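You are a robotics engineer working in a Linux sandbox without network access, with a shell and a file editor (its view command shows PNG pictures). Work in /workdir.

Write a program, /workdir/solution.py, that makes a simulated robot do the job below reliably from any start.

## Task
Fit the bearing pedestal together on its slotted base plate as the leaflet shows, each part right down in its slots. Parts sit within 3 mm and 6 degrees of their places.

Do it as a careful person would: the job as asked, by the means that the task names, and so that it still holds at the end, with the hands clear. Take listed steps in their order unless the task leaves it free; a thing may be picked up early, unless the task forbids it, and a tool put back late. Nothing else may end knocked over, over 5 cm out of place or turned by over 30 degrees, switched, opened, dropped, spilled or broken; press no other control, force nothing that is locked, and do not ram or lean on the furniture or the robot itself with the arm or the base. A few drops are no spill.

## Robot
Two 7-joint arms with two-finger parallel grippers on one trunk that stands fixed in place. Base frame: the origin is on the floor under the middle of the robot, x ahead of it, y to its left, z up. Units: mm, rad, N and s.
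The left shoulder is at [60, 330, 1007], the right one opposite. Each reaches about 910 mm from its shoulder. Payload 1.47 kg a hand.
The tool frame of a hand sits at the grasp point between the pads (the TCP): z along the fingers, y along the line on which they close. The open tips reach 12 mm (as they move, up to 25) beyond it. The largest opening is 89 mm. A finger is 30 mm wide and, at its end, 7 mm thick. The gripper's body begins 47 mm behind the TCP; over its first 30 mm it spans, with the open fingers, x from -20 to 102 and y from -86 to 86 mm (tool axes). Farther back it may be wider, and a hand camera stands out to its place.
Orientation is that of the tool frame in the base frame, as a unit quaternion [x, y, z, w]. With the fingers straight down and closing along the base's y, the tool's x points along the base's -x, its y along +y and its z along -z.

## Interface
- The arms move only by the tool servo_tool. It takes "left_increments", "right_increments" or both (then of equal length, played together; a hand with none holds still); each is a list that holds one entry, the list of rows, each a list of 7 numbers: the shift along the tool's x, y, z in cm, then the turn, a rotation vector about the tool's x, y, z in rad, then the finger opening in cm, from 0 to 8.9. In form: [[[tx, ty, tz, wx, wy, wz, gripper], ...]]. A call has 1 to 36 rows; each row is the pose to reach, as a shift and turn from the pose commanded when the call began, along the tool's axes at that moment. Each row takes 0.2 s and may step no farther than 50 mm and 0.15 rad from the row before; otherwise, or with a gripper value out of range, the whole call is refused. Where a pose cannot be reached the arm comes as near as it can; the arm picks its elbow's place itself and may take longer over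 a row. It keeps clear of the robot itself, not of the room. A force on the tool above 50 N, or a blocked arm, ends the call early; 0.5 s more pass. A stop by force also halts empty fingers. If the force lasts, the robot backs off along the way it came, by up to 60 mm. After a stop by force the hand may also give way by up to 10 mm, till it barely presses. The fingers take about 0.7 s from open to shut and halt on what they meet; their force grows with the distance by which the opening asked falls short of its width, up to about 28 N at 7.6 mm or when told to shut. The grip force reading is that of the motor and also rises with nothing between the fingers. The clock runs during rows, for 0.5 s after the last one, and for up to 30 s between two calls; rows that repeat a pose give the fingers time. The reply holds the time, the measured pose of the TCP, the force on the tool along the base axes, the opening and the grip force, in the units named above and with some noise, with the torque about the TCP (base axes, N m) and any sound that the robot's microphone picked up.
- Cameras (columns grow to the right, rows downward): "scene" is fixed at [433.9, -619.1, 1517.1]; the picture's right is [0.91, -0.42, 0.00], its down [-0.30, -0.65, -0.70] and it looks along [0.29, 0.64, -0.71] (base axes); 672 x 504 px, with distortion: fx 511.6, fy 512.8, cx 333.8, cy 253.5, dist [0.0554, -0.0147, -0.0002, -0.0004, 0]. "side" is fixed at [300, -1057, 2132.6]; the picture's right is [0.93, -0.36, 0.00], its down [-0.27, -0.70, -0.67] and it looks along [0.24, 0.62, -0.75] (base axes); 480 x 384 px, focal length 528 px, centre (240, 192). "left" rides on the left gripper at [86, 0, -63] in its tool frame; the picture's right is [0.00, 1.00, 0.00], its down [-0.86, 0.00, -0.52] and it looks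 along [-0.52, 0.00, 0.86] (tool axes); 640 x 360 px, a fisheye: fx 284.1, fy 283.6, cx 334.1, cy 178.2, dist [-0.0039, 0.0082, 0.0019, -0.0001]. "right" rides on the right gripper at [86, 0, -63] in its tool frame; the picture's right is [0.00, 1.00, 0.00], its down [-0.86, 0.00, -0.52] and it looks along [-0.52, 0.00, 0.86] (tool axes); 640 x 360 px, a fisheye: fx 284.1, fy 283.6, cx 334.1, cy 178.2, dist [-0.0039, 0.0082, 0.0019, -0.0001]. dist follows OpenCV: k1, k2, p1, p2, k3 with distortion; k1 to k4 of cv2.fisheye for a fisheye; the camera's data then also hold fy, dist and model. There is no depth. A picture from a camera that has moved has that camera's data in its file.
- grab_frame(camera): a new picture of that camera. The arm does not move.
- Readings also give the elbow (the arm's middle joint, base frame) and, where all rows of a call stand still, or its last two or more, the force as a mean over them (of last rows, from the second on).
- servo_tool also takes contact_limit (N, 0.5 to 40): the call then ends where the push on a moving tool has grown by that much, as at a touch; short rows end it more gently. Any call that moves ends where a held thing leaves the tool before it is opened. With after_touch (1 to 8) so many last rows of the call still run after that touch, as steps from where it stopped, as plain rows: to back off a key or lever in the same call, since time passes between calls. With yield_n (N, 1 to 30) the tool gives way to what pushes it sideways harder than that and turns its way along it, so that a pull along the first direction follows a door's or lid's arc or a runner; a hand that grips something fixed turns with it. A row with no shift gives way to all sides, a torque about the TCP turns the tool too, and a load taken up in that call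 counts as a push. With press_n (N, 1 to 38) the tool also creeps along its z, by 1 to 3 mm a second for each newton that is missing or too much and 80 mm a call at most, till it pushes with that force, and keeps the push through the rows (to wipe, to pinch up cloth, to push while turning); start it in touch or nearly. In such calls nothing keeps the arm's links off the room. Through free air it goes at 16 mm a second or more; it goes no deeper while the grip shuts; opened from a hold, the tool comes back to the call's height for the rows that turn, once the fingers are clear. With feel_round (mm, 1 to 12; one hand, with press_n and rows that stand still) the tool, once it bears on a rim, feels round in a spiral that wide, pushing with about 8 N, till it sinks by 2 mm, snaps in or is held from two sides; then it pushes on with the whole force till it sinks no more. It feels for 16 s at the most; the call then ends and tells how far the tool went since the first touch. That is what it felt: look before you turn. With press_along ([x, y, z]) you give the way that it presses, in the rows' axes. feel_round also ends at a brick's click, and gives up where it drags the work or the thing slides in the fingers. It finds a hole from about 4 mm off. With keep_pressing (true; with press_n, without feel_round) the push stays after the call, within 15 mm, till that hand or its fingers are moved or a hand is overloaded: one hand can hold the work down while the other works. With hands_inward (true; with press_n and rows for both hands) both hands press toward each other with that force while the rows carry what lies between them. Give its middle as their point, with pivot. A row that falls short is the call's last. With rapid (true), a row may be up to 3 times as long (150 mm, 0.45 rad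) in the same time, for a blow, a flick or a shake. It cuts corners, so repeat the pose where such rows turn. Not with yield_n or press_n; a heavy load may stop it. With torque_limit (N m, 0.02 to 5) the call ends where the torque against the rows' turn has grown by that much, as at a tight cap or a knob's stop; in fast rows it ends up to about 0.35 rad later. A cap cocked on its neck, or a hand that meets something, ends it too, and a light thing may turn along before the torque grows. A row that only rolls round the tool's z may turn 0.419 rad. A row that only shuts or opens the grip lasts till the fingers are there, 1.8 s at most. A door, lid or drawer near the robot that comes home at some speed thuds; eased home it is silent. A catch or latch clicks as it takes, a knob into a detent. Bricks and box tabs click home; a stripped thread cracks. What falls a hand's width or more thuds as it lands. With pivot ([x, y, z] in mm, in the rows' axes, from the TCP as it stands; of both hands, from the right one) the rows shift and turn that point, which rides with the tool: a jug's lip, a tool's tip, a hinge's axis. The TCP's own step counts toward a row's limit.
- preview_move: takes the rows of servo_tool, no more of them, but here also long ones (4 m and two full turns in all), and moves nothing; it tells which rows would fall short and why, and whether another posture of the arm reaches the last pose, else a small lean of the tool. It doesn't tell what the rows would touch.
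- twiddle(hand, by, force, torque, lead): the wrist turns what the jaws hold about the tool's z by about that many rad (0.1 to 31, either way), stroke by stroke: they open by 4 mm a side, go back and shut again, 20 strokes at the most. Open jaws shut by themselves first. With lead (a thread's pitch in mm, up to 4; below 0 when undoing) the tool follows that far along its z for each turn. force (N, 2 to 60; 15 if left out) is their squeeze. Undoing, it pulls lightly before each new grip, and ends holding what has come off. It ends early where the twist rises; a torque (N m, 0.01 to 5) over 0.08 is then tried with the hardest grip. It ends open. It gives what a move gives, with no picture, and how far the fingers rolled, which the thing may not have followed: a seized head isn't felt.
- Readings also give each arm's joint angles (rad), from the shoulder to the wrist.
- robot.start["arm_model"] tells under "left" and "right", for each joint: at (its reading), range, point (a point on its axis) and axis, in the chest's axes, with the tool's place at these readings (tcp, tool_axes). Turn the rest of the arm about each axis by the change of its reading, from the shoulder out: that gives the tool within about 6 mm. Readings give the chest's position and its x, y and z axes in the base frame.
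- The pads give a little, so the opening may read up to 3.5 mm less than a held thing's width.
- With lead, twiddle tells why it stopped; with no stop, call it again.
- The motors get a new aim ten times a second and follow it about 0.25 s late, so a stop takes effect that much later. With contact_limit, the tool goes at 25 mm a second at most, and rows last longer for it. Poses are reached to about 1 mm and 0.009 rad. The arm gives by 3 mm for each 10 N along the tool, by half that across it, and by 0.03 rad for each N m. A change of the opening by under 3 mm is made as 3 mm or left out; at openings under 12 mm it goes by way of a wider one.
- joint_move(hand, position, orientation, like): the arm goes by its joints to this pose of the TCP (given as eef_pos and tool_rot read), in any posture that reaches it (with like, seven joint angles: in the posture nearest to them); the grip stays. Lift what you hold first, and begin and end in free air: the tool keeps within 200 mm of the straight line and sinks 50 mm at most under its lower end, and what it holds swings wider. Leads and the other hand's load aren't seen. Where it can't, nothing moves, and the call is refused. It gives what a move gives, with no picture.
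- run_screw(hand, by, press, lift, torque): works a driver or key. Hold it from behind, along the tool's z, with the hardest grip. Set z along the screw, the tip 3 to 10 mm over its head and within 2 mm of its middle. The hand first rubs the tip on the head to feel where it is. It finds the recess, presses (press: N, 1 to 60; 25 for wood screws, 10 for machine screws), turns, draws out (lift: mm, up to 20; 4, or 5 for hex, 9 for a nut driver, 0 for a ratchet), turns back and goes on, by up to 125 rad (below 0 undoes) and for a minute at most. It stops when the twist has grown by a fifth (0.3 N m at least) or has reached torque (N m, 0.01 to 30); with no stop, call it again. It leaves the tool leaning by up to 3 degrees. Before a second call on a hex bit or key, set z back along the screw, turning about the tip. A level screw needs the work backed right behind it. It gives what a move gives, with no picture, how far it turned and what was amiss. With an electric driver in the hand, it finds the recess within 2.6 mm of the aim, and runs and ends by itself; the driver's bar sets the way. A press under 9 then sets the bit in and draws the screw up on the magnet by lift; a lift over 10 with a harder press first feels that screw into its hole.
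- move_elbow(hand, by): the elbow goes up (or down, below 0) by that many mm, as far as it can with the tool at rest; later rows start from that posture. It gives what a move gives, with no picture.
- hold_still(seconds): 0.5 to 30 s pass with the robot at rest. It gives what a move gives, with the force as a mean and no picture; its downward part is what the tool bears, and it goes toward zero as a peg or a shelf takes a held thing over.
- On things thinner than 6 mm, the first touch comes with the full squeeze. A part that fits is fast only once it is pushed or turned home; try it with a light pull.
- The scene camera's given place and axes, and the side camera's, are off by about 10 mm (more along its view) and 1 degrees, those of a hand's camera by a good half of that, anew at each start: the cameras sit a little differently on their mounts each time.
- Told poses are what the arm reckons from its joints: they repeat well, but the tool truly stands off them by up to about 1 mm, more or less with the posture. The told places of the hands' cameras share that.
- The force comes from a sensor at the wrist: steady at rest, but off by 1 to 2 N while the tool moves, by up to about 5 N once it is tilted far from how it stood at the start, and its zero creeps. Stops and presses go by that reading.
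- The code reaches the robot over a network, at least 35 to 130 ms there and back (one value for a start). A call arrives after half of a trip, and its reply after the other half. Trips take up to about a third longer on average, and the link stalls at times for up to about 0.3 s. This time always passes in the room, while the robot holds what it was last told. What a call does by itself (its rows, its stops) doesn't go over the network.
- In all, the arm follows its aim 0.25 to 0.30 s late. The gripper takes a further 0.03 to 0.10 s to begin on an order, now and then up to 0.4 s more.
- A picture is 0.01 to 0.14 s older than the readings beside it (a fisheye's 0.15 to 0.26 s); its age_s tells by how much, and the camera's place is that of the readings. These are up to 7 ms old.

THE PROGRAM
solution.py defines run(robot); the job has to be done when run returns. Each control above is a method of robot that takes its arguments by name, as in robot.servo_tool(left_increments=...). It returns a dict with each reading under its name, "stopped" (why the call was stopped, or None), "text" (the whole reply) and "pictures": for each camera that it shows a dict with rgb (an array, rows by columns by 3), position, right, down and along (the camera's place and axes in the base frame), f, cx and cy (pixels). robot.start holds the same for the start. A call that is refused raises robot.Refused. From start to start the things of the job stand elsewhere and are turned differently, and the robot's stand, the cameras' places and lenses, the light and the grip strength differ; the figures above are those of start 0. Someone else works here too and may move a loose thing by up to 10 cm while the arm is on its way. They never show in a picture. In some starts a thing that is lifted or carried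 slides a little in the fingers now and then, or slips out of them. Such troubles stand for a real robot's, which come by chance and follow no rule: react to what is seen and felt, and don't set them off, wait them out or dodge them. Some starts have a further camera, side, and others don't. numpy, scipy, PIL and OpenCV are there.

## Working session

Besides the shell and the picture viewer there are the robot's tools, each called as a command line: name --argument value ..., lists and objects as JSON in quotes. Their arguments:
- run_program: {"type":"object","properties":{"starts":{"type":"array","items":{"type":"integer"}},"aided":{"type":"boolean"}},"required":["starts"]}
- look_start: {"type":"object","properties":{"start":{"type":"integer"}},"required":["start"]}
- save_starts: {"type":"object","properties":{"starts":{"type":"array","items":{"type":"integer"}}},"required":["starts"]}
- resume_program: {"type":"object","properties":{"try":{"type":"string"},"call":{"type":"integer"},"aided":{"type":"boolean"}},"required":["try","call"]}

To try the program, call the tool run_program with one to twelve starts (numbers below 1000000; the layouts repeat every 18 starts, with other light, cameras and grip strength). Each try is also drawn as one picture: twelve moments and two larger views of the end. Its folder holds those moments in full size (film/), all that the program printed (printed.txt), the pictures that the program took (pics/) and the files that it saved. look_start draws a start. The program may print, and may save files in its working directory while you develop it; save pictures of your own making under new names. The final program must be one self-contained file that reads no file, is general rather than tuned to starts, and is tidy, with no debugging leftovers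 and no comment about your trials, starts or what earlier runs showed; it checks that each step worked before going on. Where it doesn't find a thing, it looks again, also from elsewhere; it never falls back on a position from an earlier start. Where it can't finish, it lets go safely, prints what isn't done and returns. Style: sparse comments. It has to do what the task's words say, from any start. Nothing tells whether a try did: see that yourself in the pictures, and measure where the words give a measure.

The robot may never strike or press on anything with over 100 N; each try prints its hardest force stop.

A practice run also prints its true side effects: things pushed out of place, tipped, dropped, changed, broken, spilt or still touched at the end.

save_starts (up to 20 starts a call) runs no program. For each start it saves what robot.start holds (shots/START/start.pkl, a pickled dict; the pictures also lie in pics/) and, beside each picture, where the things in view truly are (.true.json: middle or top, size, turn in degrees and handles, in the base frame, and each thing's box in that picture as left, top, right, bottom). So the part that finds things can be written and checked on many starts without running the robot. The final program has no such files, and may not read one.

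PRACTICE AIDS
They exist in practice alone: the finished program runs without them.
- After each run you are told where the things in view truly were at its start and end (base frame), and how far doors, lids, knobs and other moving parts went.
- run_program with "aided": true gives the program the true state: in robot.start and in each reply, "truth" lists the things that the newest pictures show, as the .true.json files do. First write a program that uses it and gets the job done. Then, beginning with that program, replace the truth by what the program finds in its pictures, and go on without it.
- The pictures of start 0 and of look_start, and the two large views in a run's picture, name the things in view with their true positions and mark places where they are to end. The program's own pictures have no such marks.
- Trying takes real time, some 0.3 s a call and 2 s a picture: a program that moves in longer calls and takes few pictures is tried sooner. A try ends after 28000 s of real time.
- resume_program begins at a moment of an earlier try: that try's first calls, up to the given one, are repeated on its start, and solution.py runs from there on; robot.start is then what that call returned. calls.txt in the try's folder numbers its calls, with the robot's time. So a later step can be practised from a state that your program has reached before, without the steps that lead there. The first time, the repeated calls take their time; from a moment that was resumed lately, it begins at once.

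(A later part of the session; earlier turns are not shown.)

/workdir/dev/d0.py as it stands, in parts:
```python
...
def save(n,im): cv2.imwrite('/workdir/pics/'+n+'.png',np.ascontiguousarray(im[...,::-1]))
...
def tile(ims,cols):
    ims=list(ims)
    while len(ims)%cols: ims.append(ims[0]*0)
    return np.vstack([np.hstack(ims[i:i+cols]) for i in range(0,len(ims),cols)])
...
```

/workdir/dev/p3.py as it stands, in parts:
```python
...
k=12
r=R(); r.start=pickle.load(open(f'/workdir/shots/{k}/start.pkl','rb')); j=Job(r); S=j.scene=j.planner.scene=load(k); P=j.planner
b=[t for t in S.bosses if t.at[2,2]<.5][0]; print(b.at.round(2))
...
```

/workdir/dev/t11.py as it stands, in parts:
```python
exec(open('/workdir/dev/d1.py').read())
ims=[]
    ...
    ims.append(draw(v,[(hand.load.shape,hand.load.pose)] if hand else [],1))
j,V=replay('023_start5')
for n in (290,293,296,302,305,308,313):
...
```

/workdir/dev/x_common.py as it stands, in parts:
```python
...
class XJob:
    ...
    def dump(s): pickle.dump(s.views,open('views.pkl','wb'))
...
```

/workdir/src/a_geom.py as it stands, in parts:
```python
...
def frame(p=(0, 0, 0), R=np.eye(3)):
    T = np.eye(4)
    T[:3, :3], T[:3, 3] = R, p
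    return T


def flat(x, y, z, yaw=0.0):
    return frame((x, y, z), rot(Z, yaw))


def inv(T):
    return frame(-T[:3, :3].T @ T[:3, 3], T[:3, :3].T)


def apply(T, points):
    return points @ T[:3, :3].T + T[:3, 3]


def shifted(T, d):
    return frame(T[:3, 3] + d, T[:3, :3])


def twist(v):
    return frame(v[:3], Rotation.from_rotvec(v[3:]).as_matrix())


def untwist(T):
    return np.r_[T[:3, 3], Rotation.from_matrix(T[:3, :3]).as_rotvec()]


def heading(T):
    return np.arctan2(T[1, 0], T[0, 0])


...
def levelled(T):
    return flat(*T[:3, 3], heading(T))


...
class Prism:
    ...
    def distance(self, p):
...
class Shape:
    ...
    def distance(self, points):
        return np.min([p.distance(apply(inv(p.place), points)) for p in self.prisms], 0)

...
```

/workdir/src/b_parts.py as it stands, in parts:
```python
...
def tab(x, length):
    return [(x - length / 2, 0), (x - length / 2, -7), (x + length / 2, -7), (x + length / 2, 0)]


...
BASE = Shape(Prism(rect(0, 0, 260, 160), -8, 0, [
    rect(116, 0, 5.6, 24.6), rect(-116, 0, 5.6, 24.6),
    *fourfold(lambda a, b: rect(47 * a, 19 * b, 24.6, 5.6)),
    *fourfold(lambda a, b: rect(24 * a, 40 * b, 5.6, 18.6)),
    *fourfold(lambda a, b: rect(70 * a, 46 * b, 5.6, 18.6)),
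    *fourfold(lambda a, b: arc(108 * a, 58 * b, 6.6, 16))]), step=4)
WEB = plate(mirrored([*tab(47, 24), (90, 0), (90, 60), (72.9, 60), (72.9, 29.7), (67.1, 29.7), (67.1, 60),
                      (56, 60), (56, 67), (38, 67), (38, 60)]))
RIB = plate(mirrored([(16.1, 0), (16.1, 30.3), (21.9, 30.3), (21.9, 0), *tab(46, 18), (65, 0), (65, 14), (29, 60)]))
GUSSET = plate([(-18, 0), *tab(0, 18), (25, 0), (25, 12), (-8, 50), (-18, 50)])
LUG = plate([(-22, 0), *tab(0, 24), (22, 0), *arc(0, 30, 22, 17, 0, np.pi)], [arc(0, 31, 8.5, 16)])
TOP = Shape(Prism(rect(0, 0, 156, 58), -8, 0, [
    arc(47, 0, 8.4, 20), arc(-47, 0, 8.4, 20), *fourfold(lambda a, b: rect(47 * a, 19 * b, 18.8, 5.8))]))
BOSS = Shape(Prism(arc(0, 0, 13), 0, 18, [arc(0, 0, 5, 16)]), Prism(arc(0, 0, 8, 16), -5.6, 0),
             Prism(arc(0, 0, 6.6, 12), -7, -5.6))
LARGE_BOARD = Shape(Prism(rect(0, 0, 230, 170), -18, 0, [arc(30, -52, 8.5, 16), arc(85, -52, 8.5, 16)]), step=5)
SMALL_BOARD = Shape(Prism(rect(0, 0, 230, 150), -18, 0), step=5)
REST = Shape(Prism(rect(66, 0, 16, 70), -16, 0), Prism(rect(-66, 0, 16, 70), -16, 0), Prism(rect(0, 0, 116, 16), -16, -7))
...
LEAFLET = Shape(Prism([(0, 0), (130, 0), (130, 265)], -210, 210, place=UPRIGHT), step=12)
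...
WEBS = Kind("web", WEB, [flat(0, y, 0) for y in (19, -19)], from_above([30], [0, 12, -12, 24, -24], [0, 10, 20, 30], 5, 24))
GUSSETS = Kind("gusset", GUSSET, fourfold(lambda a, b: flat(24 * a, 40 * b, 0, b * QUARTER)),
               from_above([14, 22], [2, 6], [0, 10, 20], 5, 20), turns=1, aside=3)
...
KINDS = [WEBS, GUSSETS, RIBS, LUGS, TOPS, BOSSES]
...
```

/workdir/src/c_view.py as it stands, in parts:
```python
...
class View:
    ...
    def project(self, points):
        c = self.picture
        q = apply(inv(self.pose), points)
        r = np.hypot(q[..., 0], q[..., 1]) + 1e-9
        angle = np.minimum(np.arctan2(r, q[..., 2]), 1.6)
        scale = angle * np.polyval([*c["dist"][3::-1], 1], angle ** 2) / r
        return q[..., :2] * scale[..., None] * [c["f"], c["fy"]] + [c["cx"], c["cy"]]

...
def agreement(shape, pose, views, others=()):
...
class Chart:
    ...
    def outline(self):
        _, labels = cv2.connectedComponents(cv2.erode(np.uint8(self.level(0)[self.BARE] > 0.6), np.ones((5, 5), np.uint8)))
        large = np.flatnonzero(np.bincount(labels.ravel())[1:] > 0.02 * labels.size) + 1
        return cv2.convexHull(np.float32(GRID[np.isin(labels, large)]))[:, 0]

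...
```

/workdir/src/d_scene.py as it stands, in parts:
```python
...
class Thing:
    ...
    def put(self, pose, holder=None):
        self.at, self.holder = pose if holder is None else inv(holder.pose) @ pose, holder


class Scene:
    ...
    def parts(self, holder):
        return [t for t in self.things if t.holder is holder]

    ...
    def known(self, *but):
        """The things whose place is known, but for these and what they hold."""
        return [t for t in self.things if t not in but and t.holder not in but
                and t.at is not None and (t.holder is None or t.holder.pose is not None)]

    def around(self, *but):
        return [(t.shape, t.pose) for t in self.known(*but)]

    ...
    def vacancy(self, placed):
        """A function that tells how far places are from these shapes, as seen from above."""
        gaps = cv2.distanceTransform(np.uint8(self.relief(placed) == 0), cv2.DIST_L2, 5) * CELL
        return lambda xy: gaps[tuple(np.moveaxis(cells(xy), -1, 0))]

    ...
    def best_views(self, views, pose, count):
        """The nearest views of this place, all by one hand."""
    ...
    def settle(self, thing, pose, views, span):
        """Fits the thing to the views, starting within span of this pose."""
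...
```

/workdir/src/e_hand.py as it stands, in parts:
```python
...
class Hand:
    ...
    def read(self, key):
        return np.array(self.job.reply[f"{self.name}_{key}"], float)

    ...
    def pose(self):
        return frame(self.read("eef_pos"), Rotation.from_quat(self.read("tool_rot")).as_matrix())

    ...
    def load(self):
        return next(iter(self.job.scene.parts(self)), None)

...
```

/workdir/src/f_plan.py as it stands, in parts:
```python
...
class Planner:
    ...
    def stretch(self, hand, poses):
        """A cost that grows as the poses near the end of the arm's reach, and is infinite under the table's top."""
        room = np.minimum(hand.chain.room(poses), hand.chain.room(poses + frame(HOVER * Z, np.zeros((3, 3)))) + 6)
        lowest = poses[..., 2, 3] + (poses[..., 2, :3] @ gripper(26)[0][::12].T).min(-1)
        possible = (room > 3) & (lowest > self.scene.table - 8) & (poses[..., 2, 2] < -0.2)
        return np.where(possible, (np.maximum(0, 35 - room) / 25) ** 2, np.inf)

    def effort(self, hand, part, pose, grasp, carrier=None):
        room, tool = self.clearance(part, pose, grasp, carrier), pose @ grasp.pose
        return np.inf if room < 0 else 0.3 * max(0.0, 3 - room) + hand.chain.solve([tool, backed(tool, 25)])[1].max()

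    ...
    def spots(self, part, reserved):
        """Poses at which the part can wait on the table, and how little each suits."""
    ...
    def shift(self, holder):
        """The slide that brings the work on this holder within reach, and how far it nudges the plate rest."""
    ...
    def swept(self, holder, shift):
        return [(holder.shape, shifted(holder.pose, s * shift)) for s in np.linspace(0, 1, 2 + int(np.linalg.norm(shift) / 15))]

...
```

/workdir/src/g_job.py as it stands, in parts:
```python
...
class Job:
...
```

```bash
cd /workdir; cat > dev/t12.py <<'E'
exec(open('/workdir/dev/d1.py').read())
j,V=replay('023_start5')
vs=[v for v in V if 255<v.n<=284]; S=restore(j,vs[-1])
for t in S.known():
    if t.holder:
        b=S.best_views(vs,t.pose,4); f=agreement(t.shape,t.pose,b,S.around(t)); print(t.name,t.holder.name,t.pose[:3,3].round(),round(f.share,2),f.count)
items=[(t.shape,t.pose) for t in S.parts(S.base)]
b=S.best_views(vs,S.base.pose,4)+[v for v in vs if v not in S.best_views(vs,S.base.pose,4)][:2]
ims=[]
for v in b:
    c=v.project(np.array([600,-30,750.]))*4
    im=cv2.resize(v.image,None,fx=4,fy=4,interpolation=cv2.INTER_CUBIC); ims.append(cv2.getRectSubPix(im,(640,560),tuple(map(float,c))))
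save('ex3',tile(ims,3))
E
python dev/t12.py
```

```text
web base plate [549.  -9. 747.] 0.62 813
web base plate [544. -47. 747.] 0.73 774
lug large board [638. 337. 758.] 0.76 435
lug large board [638. 287. 757.] 0.75 414
rib small board [ 593. -266.  757.] 0.78 620
rib small board [ 612. -314.  757.] 0.81 730
gusset small board [ 671. -356.  757.] 0.78 350
gusset small board [ 596. -384.  757.] 0.77 354
gusset base plate [575.   9. 747.] 0.66 309
```

View /workdir/pics/ex3.png

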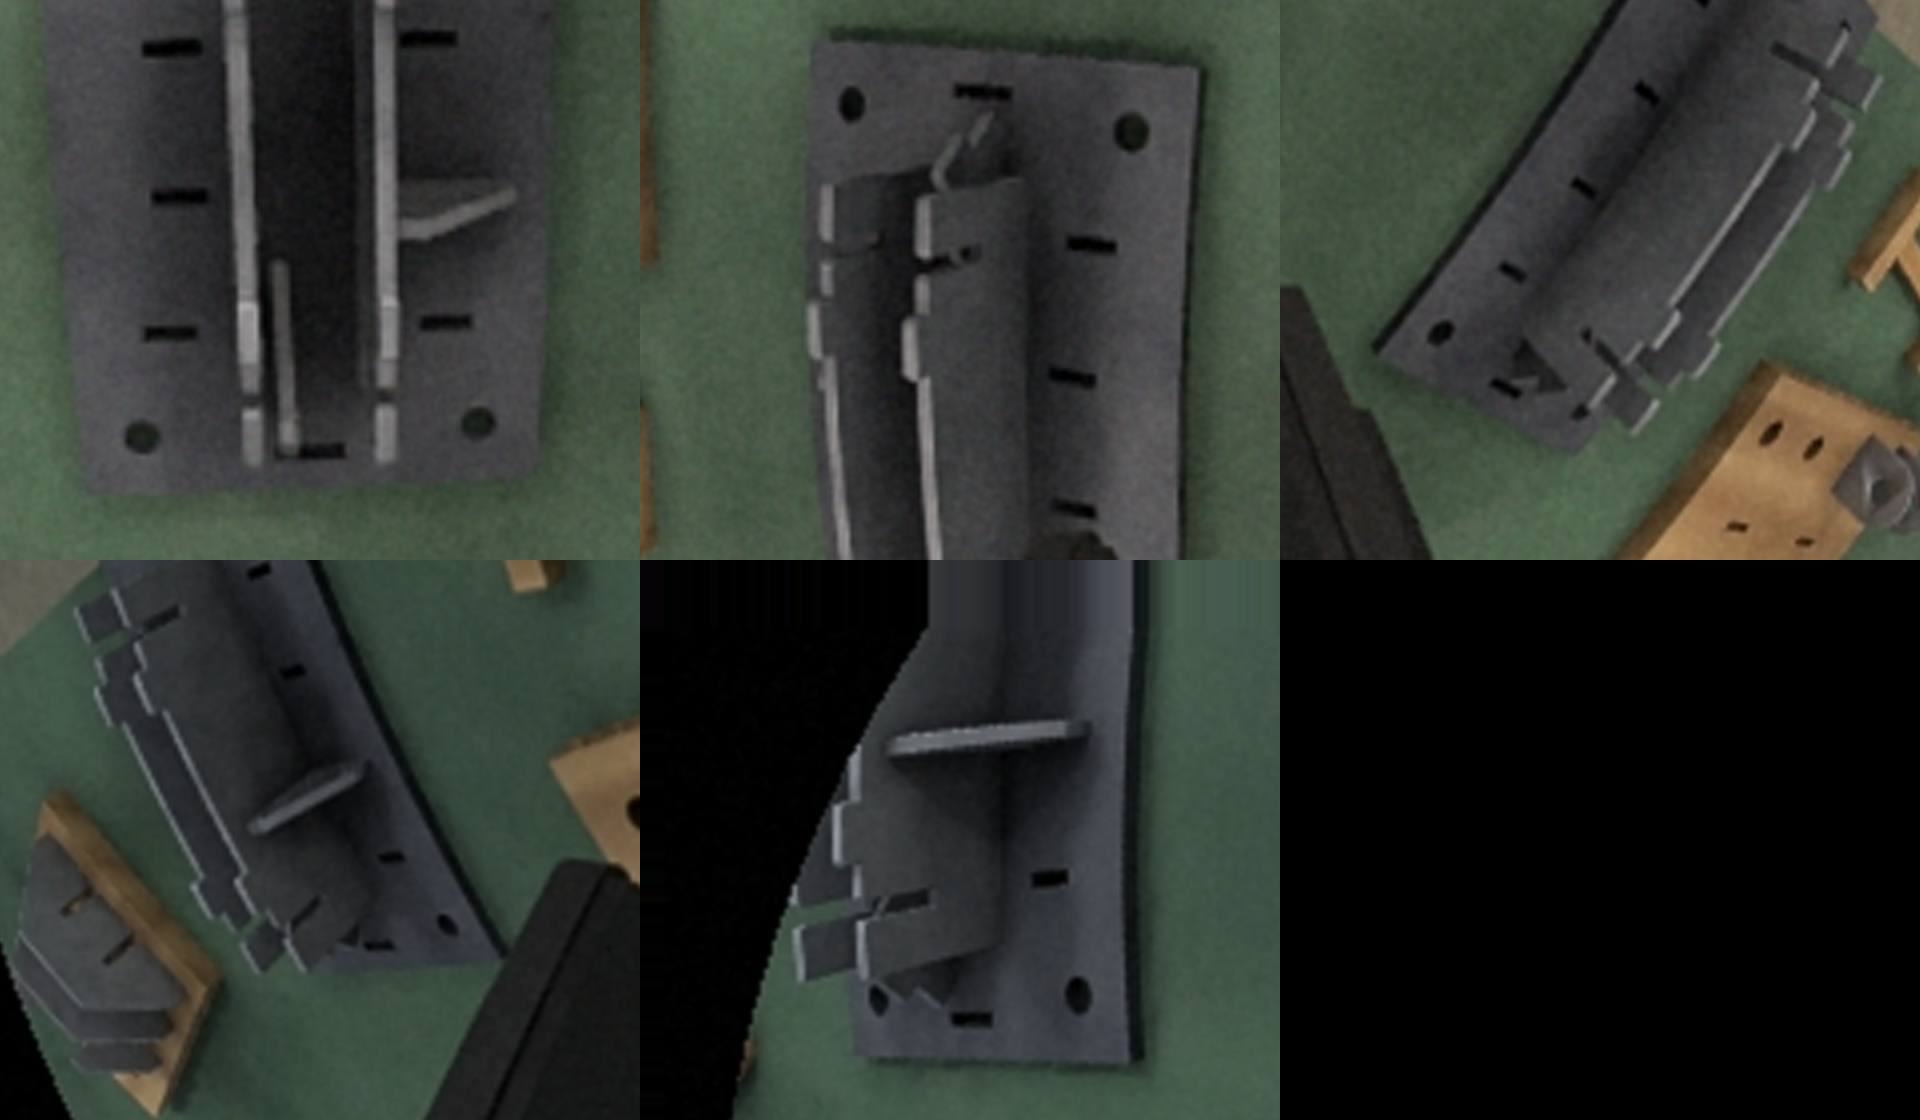

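```bash
cd /workdir; cat > dev/t12.py <<'E'
exec(open('/workdir/dev/d1.py').read())
j,V=replay('023_start5')
vs=[v for v in V if 255<v.n<=284]; S=restore(j,vs[-1])
for t in S.things:
    if t.holder is None and t.at is not None:
        f=S.settle(t,t.at,S.best_views(vs,t.at,3),6); print(t.name,f.share,f.count,untwist(inv(t.at)@f.pose).round(3),[v.name for v in S.best_views(vs,t.at,3)]); t.put(f.pose)
for t in S.known():
    if t.holder:
        b=S.best_views(vs,t.pose,4); f=agreement(t.shape,t.pose,b,S.around(t)); print(t.name,t.holder.name,t.pose[:3,3].round(),round(f.share,2),f.count,[v.name for v in b])
v=[v for v in V if v.n>296][0]; print([(h,None if a is None else a[:3,3].round()) for a,h in v.things[-4:]])
E
python dev/t12.py; grep calibrate runs/023_*/log.txt
```

```text
leaflet 0.8514851485148515 101 [ 0.167  0.021  0.056  0.    -0.     0.001] ['right', 'right']
base plate 0.7685123415610406 2998 [-1.557 -0.339  0.268 -0.001  0.001 -0.001] ['right', 'right', 'right']
large board 0.8189457601222307 1309 [ 0.002  0.091  0.142 -0.001  0.001  0.   ] ['left', 'left', 'left']
small board 0.8047928107838243 2003 [ 0.327  0.157  0.155 -0.001 -0.001  0.004] ['right', 'right', 'right']
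top plate 0.8694418164616841 1057 [-0.066 -0.199 -0.107 -0.001  0.    -0.   ] ['left', 'left', 'left']
plate rest 0.7950530035335689 849 [ 0.05   0.309 -0.309 -0.    -0.     0.001] ['left', 'left', 'left']
boss 0.7880184331797235 217 [ 1.561 -0.553 -0.046  0.001  0.001 -0.   ] ['right', 'right', 'right']
boss 0.764102564102564 195 [ 0.191  0.044  0.041 -0.001 -0.001 -0.   ] ['left', 'left', 'left']
web base plate [550.  -9. 748.] 0.7 814 ['right', 'right', 'right']
web base plate [545. -46. 748.] 0.77 779 ['right', 'right', 'right']
lug large board [638. 337. 758.] 0.76 434 ['left', 'left', 'left', 'left']
lug large board [638. 287. 758.] 0.75 413 ['left', 'left', 'left', 'left']
rib small board [ 593. -266.  757.] 0.77 613 ['right', 'right', 'right']
rib small board [ 612. -314.  757.] 0.81 722 ['right', 'right', 'right', 'right']
gusset small board [ 671. -356.  757.] 0.8 350 ['right', 'right', 'right', 'right']
gusset small board [ 597. -385.  757.] 0.76 354 ['right', 'right', 'right', 'right']
gusset base plate [577.   9. 748.] 0.34 309 ['left', 'left', 'left', 'left']
[('small board', array([20., 40.,  0.])), ('small board', array([ 20., -40.,   0.])), (None, array([ 475., -625.,  796.])), (None, None)]
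runs/023_start0/log.txt:[33] calibrate -> left 4 [-0.01 -5.79 11.23 -0.28  0.21  0.53]
runs/023_start0/log.txt:[67] calibrate -> right 4 [ 0.51  2.08 -1.87 -0.3   0.08 -0.22]
runs/023_start1/log.txt:[33] calibrate -> left 4 [ 2.4  -4.7   8.73 -0.34 -0.23  0.42]
runs/023_start1/log.txt:[67] calibrate -> right 4 [ 5.16 -1.28 -8.21  0.45 -0.07 -0.23]
runs/023_start12/log.txt:[33] calibrate -> left 4 [ 2.09  4.66 -5.21  0.04 -0.43  0.44]
runs/023_start12/log.txt:[67] calibrate -> right 4 [ 2.96  1.18 -7.14 -0.59  0.61  0.21]
runs/023_start2/log.txt:[33] calibrate -> left 4 [-3.22 -0.66 -4.15 -0.45 -0.49  0.04]
runs/023_start2/log.txt:[67] calibrate -> right 4 [-2.06 -3.84  8.68  0.33 -0.05  0.14]
runs/023_start3/log.txt:[33] calibrate -> left 4 [ 4.44 -3.69  5.05 -0.25 -0.53  0.55]
runs/023_start3/log.txt:[67] calibrate -> right 4 [-5.83 -0.76 -7.12  0.03  1.4   0.3 ]
runs/023_start4/log.txt:[33] calibrate -> left 4 [8.9  1.58 7.03 0.03 0.8  0.43]
runs/023_start4/log.txt:[67] calibrate -> right 4 [ 6.58 -4.85  5.38 -0.1   0.01  0.36]
runs/023_start5/log.txt:[33] calibrate -> left 4 [ 5.91 -6.08 13.99 -0.24  0.45 -0.56]
runs/023_start5/log.txt:[67] calibrate -> right 4 [ 6.16 -2.68  1.36 -0.24 -0.48 -0.14]
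runs/023_start9/log.txt:[33] calibrate -> left 4 [-3.59  1.25 -2.08  0.59 -0.59 -0.33]
runs/023_start9/log.txt:[67] calibrate -> right 4 [-0.99  2.21  2.13  0.6  -0.16 -0.08]
```

```bash
cd /workdir; cat > dev/phys.py <<'E'
"""my own small physics bench: drops of parts among the measured shapes"""
exec(open('/workdir/dev/d1.py').read())
import mujoco
def slabs(loops):
    xs=np.unique(np.round(np.concatenate([l[:,0] for l in loops]),3)); out=[]
    for a,b in zip(xs,xs[1:]):
        if b-a<.05: continue
        m=(a+b)/2; cuts=[]
        for l in loops:
            for p,q in zip(l,np.roll(l,-1,0)):
                if (p[0]-m)*(q[0]-m)<0:
                    y=lambda x:p[1]+(q[1]-p[1])*(x-p[0])/(q[0]-p[0]); cuts.append((y(m),y(a),y(b)))
        cuts.sort()
        out+=[np.array([(a,u[1]),(b,u[2]),(b,v[2]),(a,v[1])]) for u,v in zip(cuts[::2],cuts[1::2])]
    merged=[]
    for p in out:
        for i,q in enumerate(merged):
            h=cv2.convexHull(np.float32(np.vstack([p,q])))[:,0]
            if abs(cv2.contourArea(h)-cv2.contourArea(np.float32(p))-cv2.contourArea(np.float32(q)))<.3: merged[i]=h.astype(float); break
        else: merged.append(p)
    return merged
def pieces(shape):
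    out=[]
    for p in shape.prisms:
        loops=p.loops[:1] if shape is not BASE else [l for l in p.loops if len(l)==4]
        for poly in slabs(loops): out.append(apply(p.place,np.array([(*xy,z) for xy in poly for z in(p.low,p.high)])))
    return out
SH={id(s):n for n,s in dict(BASE=BASE,WEB=WEB,RIB=RIB,GUSSET=GUSSET,LUG=LUG,TOP=TOP,BOSS=BOSS,LB=LARGE_BOARD,SB=SMALL_BOARD,REST=REST,LEAF=LEAFLET).items()}
PIECES={}
def fmt(v): return ' '.join(f'{x:.6g}' for x in np.ravel(v))
def quat(T): return np.roll(Rotation.from_matrix(T[:3,:3]).as_quat(),1)
def place(T): return f'pos="{fmt(T[:3,3]/1000)}" quat="{fmt(quat(T))}"'
class World:
    def __init__(s,S,free,extra='',extra_top='',mu=.5):
        meshes,bodies=[],[]; done=set()
        for t in S.known():
            n=SH[id(t.shape)]; PIECES.setdefault(n,None)
            if PIECES[n] is None: PIECES[n]=pieces(t.shape)
            if n not in done: done.add(n); meshes+=[f'<mesh name="{n}{i}" vertex="{fmt(p/1000)}"/>' for i,p in enumerate(PIECES[n])]
            g=''.join(f'<geom type="mesh" mesh="{n}{i}"/>' for i in range(len(PIECES[n])))
            bodies.append(f'<body {"name=%s"%chr(34)+"part"+chr(34) if t is free else ""} {place(t.pose)}>{"<freejoint/>" if t is free else ""}{g}</body>')
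        lo,hi=S.outline.min(0),S.outline.max(0)
        xml=f'''<mujoco><option timestep="0.001" cone="elliptic" impratio="5" integrator="implicitfast"/><default><geom density="7850" friction="{mu} .005 .0002" solref="0.004 1" solimp=".95 .99 .0005"/></default>
<asset>{"".join(meshes)}</asset><worldbody><geom type="box" priority="1" condim="6" friction=".25 .002 .0003" pos="{fmt(np.r_[(lo+hi)/2,720]/1000)}" size="{fmt(np.r_[(hi-lo)/2,20]/1000)}"/>{"".join(bodies)}{extra}</worldbody>{extra_top}</mujoco>'''
        s.m=mujoco.MjModel.from_xml_string(xml); s.d=mujoco.MjData(s.m); s.b=s.m.body('part').id; mujoco.mj_forward(s.m,s.d)
    def pose(s): return frame(s.d.xpos[s.b]*1000,s.d.xmat[s.b].reshape(3,3))
    def drop(s,T,v,w):
        s.d.qpos[:7]=np.r_[T[:3,3]/1000,quat(T)]; s.d.qvel[:6]=np.r_[v/1000,w]
        for i in range(25):
            mujoco.mj_step(s.m,s.d,100)
            if i>4 and np.abs(s.d.qvel[:6]).max()<.01 or s.d.xpos[s.b][2]<.6: break
        return s.pose().copy()
def stage(k,n,rng):
    """layout k with n parts fitted; the next part and its place"""
    S=load(k); r=R(); r.start=pickle.load(open(f'/workdir/shots/{k}/start.pkl','rb')); j=Job(r); j.scene=j.planner.scene=S; P=j.planner
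    d=P.shift(S.base)[0]
    for t in (S.top,*S.bosses):
        vac=S.vacancy([(BASE,S.base.pose),*P.swept(S.base,d),*[(x.shape,x.pose) for x in S.things if x.holder in (S.large,S.small)]])
        if vac(apply(t.pose,t.shape.points)[:,:2]).min()<10:
            poses,c=P.spots(t,P.swept(S.base,d)); t.put(poses[c.argmin()])
    if n: S.base.at=shifted(S.base.at,d)
    for h in (S.base,S.large,S.small,S.rest): h.at=flat(*h.at[:2,3],740-h.shape.points[:,2].min(),heading(h.at))
    i=0
    for kind in KINDS:
        parts=[t for t in S.things if t.kind is kind]; places=list(kind.places); rng.shuffle(parts); places=[places[x] for x in rng.permutation(len(places))]
        for t,p in zip(parts,places):
            if i==n: return j,t,p
            t.at,t.holder=p,S.base; i+=1
E
cat > dev/drops.py <<'E'
exec(open('/workdir/dev/phys.py').read())
rng=np.random.default_rng(1); out=[]
for k in range(18):
  for n in range(13):
    j,t,p=stage(k,n,rng); S=j.scene; a=levelled(t.pose); b=S.base.pose@p; t.put(t.pose)
    W=World(S,t)
    for _ in range(2):
        s=rng.uniform(-.1,1.1); u=np.clip(s,0,1); z=890-t.shape.points[:,2].min()-(rng.uniform(0,40) if s!=u else 0)
        turn=(heading(b)-heading(a)+np.pi/2)%np.pi-np.pi/2 if t.kind is not GUSSETS else (heading(b)-heading(a)+np.pi)%(2*np.pi)-np.pi
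        T=flat(*(a[:2,3]*(1-u)+b[:2,3]*u),z,heading(a)+u*turn)@twist(np.r_[0,0,0,rng.normal(0,.04),rng.normal(0,.15),0])
        speed=rng.uniform(.1,.6)*np.sin(np.pi*u)**.5
        E=W.drop(T,np.r_[(b-a)[:2,3]*speed,0]+rng.normal(0,15,3),np.r_[rng.normal(0,.7,2),turn*speed])
        t.put(E); out.append((k,n,S.things.index(t),[(x.at,x.holder and S.things.index(x.holder)) for x in S.things]))
  print(k,flush=True)
pickle.dump(out,open('/workdir/dev/drops.pkl','wb'))
E
time python dev/drops.py 2>&1 | tail -5
```

```text
13
14
15
16
17
real	0m59.909s
user	0m57.926s
sys	0m1.750s
```

```bash
cd /workdir; cat >> dev/phys.py <<'E'
def case(c):
    k,n,i,state=c; S=load(k); r=R(); r.start=pickle.load(open(f'/workdir/shots/{k}/start.pkl','rb')); j=Job(r); j.scene=j.planner.scene=S
    for t,(at,h) in zip(S.things,state): t.at,t.holder=at,None if h is None else S.things[h]
    return j,S.things[i]
def where(S,t):
    P=apply(t.pose,t.shape.points); n=(t.pose[:3,:3]@t.shape.prisms[0].place[:3,2])[2]
    if P[:,2].min()<735: return 'floor'
    touch=sorted({(o.holder or o).name.split()[-1 if 'board' in (o.holder or o).name else 0]+('+' if o.holder else '') for o in S.known(t) if o.shape.distance(apply(inv(o.pose),P)).min()<1})
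    c=apply(inv(S.base.pose),apply(t.pose,t.shape.middle))
    if abs(c[0])<95 and abs(c[1])<17 and c[2]<55 and sum(x.kind is WEBS for x in S.parts(S.base))==2: touch=['CHANNEL']
    return ('flat ' if abs(n)>.97 else 'tilt ' if abs(n)>.1 else 'upright ')+','.join(touch)
E
cat > dev/cover.py <<'E'
exec(open('/workdir/dev/phys.py').read())
C=pickle.load(open('/workdir/dev/drops.pkl','rb')); tab=collections.defaultdict(collections.Counter); res=[]
for c in C:
    j,t=case(c); S,P=j.scene,j.planner; w=where(S,t)
    ok=w!='floor' and any(np.isfinite(P.stretch(h,(t.pose@g.pose)[None])[0]) and np.isfinite(P.effort(h,t,t.pose,g)) for g in t.kind.all_grasps for h in j.hands)
    tab[t.name][w,ok]+=1; res.append((w,ok))
pickle.dump(res,open('/workdir/dev/cover.pkl','wb'))
for n,c in tab.items():
    print(n,sum(c.values()),'direct',sum(v for (w,ok),v in c.items() if ok))
    for w in sorted({w for w,_ in c}): print('   ',w,c[w,True],'/',c[w,True]+c[w,False])
E
time python dev/cover.py
```

```text
web 72 direct 61
    flat base 16 / 21
    flat base,board 11 / 11
    flat base,board,boss 1 / 1
    flat base,board,plate 1 / 1
    flat board 12 / 12
    flat board,board+ 2 / 2
    flat board,boss 2 / 2
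    tilt  1 / 1
    tilt base 1 / 1
    tilt base,base+ 1 / 3
    tilt base,board 1 / 1
    tilt base,board,board+ 1 / 1
    tilt base,boss 2 / 2
    tilt board 0 / 2
    tilt board,board+ 2 / 4
    upright base 4 / 4
    upright board 3 / 3
gusset 144 direct 99
    flat  25 / 28
    flat base 16 / 25
    flat base+ 1 / 1
    flat base,base+ 1 / 2
    flat base,board 1 / 2
    flat base,plate 1 / 1
    flat board 18 / 25
    flat board,board+ 3 / 9
    tilt CHANNEL 0 / 3
    tilt base 4 / 4
    tilt base,base+ 1 / 4
    tilt base,board+ 0 / 1
    tilt board 6 / 7
    tilt board,board+ 3 / 10
    tilt boss 1 / 1
    upright  9 / 9
    upright base 1 / 1
    upright base+ 2 / 2
    upright base,base+ 1 / 1
    upright board 3 / 5
    upright board,board+ 2 / 3
rib 72 direct 55
    flat  5 / 5
    flat base 9 / 11
    flat base+ 1 / 1
    flat base+,board 1 / 1
    flat base,base+ 1 / 1
    flat base,base+,board 0 / 1
    flat base,board 2 / 4
    flat board 3 / 5
    flat board,top 1 / 1
    floor 0 / 7
    tilt base 2 / 2
    tilt base+,board 3 / 4
    tilt base,base+ 2 / 2
    tilt base,base+,board 4 / 4
    tilt base,board 0 / 1
    tilt base,board,boss 1 / 1
    tilt board 4 / 4
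    tilt board,board+ 2 / 2
    tilt board,boss 1 / 1
    tilt boss 0 / 1
    upright  1 / 1
    upright CHANNEL 1 / 1
    upright base 1 / 1
    upright base+ 9 / 9
    upright board 1 / 1
lug 72 direct 65
    flat  18 / 18
    flat base 9 / 9
    flat base,base+ 2 / 2
    flat base,plate 1 / 1
    flat board 11 / 12
    flat board,board+ 1 / 1
    flat plate 1 / 1
    flat top 2 / 2
    floor 0 / 4
    tilt  1 / 1
    tilt base+ 1 / 1
    tilt base,base+ 2 / 4
    tilt board 6 / 6
    tilt board,board+ 3 / 3
    upright  3 / 3
    upright base 3 / 3
    upright board 1 / 1
top plate 36 direct 34
    flat  1 / 2
    flat base 3 / 3
    flat base+ 7 / 7
    flat base,base+ 2 / 2
    flat base,boss 1 / 1
    flat board,plate 6 / 6
    flat plate 5 / 5
    tilt  2 / 2
    tilt base+ 2 / 2
    tilt base+,board 1 / 1
    tilt base+,plate 0 / 1
    tilt base,base+ 1 / 1
    tilt base,plate 1 / 1
    tilt boss,plate 1 / 1
    tilt plate 1 / 1
boss 72 direct 14
    flat  2 / 4
    flat base 1 / 1
    flat base+ 1 / 1
    floor 0 / 5
    tilt CHANNEL 0 / 1
    tilt base 0 / 1
    tilt base,base+ 0 / 1
    tilt plate 1 / 1
    upright  1 / 40
    upright CHANNEL 0 / 1
    upright base 0 / 2
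    upright base+ 8 / 11
    upright board 0 / 1
    upright leaflet 0 / 1
    upright plate 0 / 1
real	1m13.998s
user	1m13.917s
sys	0m0.230s
```

```bash
cd /workdir; g(){ echo "-- $1"; sed -n "$2,$3p" runs/023_start$1/calls.txt | tr '\n' ';'; echo; }; g 1 96 102; g 1 302 307; g 1 392 400; g 2 96 102; g 2 954 961; g 2 997 1004; g 3 205 210; g 3 514 519; g 5 250 256; g 5 224 230; g 0 200 210;  g 0 290 300; ls runs/023_start5; python - <<'E'
import re
for s in (0,1,2,3,4,5,9):
    L=[l.split() for l in open(f'/workdir/runs/023_start{s}/calls.txt') if l[0].isdigit()]
    print(s,len(L),L[-1])
E
```

```text
-- 1
96 189.7 s grab_frame;97 191.1 s servo_tool;98 194.2 s servo_tool;99 195.7 s servo_tool;100 197.2 s servo_tool;101 199.0 s servo_tool;102 204.3 s joint_move;
-- 1
302 526.5 s servo_tool;303 528.0 s servo_tool;304 529.4 s servo_tool;305 531.4 s servo_tool;306 534.1 s joint_move;307 535.7 s joint_move;
-- 1
392 705.2 s grab_frame;393 706.2 s hold_still;394 706.3 s grab_frame;395 708.3 s servo_tool;396 710.0 s servo_tool;397 712.7 s joint_move;398 714.3 s joint_move;399 719.6 s joint_move;400 721.2 s servo_tool;
-- 2
96 197.3 s servo_tool;97 200.4 s servo_tool;98 202.0 s servo_tool;99 203.7 s servo_tool;100 205.5 s servo_tool;101 207.0 s joint_move;102 211.6 s joint_move;
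-- 2
954 1843.7 s grab_frame;955 1845.9 s servo_tool;956 1849.0 s servo_tool;957 1850.6 s servo_tool;958 1852.3 s servo_tool;959 1854.3 s servo_tool;960 1855.8 s joint_move;961 1859.6 s joint_move;
-- 2
997 1931.1 s servo_tool;998 1932.8 s servo_tool;999 1934.8 s servo_tool;1000 1937.0 s joint_move;1001 1939.0 s servo_tool;1002 1941.1 s servo_tool;1003 1944.0 s servo_tool;1004 1946.0 s servo_tool;
-- 3
205 440.2 s servo_tool;206 441.7 s servo_tool;207 443.2 s servo_tool;208 445.3 s servo_tool;209 447.9 s joint_move;210 452.0 s joint_move;
-- 3
514 1054.4 s servo_tool;515 1057.4 s servo_tool;516 1058.7 s servo_tool;517 1060.3 s servo_tool;518 1062.2 s joint_move;519 1064.4 s joint_move;
-- 5
250 491.0 s servo_tool;251 494.1 s servo_tool;252 495.7 s servo_tool;253 497.3 s servo_tool;254 499.1 s servo_tool;255 500.9 s joint_move;256 505.0 s joint_move;
-- 5
224 436.7 s grab_frame;225 438.7 s servo_tool;226 440.5 s servo_tool;227 443.9 s joint_move;228 445.1 s servo_tool;229 446.1 s hold_still;230 446.2 s grab_frame;
-- 0
200 377.7 s servo_tool;201 380.8 s servo_tool;202 382.6 s servo_tool;203 384.2 s servo_tool;204 386.0 s servo_tool;205 388.8 s joint_move;206 390.0 s servo_tool;207 391.1 s hold_still;208 391.1 s grab_frame;209 392.3 s servo_tool;210 396.7 s servo_tool;
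-- 0
290 526.9 s grab_frame;291 528.0 s servo_tool;292 531.1 s servo_tool;293 532.9 s servo_tool;294 534.5 s servo_tool;295 536.3 s servo_tool;296 538.4 s joint_move;297 539.6 s servo_tool;298 540.7 s hold_still;299 540.7 s grab_frame;300 541.8 s servo_tool;
calls.txt
film
film.png
log.txt
pics
printed.txt
solution.py
views.pkl
0 794 ['794', '1421.5', 's', 'joint_move']
1 773 ['773', '1389.4', 's', 'joint_move']
2 1132 ['1132', '2163.2', 's', 'joint_move']
3 706 ['706', '1458.4', 's', 'joint_move']
4 648 ['648', '1238.2', 's', 'joint_move']
5 814 ['814', '1864.9', 's', 'joint_move']
9 515 ['515', '958.5', 's', 'joint_move']
```

```bash
cd /workdir; cat >> dev/phys.py <<'E'
def zoom(S,t,label='',s=1.3,size=240,extra=(),centre=None):
    im=np.full((size,size,3),(205,230,205),np.uint8); c=apply(t.pose,t.shape.middle) if centre is None else centre
    px=lambda p:np.c_[size/2-(p[:,1]-c[1])*s,size/2-(p[:,0]-c[0])*s]
    cv2.polylines(im,[px(S.outline).astype(np.int32)],True,(0,0,0))
    for o in sorted(S.known(),key=lambda o:(o is t,apply(o.pose,o.shape.points)[:,2].max())):
        n=SH[id(o.shape)]; PIECES[n]=PIECES.get(n) or pieces(o.shape)
        for p in PIECES[n]:
            P=apply(o.pose,p); col=(255,90,90) if o is t else {'base plate':(150,150,170),'top plate':(90,90,220),'boss':(200,0,200),'leaflet':(240,240,240)}.get(o.name,(230,190,120) if 'board' in o.name or 'rest' in o.name else (0,0,0))
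            cv2.fillConvexPoly(im,cv2.convexHull((px(P)*16).astype(np.int32)),col,cv2.LINE_AA,4)
    P=apply(t.pose,t.shape.points)
    for p,z in zip(px(P),P[:,2]-P[:,2].min()): cv2.circle(im,(int(p[0]),int(p[1])),1,(int(min(255,z*5)),int(min(255,z*5)),0),-1)
    for P,col in extra:
        for p in px(P): cv2.circle(im,(int(p[0]),int(p[1])),1,col,-1)
    cv2.putText(im,label,(3,14),0,.45,(0,0,160),1); cv2.rectangle(im,(0,0),(size-1,size-1),(255,255,255)); return im
E
cat > dev/t13.py <<'E'
exec(open('/workdir/dev/phys.py').read())
C=pickle.load(open('/workdir/dev/drops.pkl','rb')); res=pickle.load(open('/workdir/dev/cover.pkl','rb')); ims=[]
for i,(c,(w,ok)) in enumerate(zip(C,res)):
    if not ok and w!='floor' and c[1]<11:
        j,t=case(c); ims.append(zoom(j.scene,t,f'{i} {w} {min(np.linalg.norm(t.pose[:2,3]-h.chain.points[0,:2]) for h in j.hands):.0f}',1.0,190))
print(len(ims)); save('hard',tile(ims,10))
E
python dev/t13.py
```

```text
71
```

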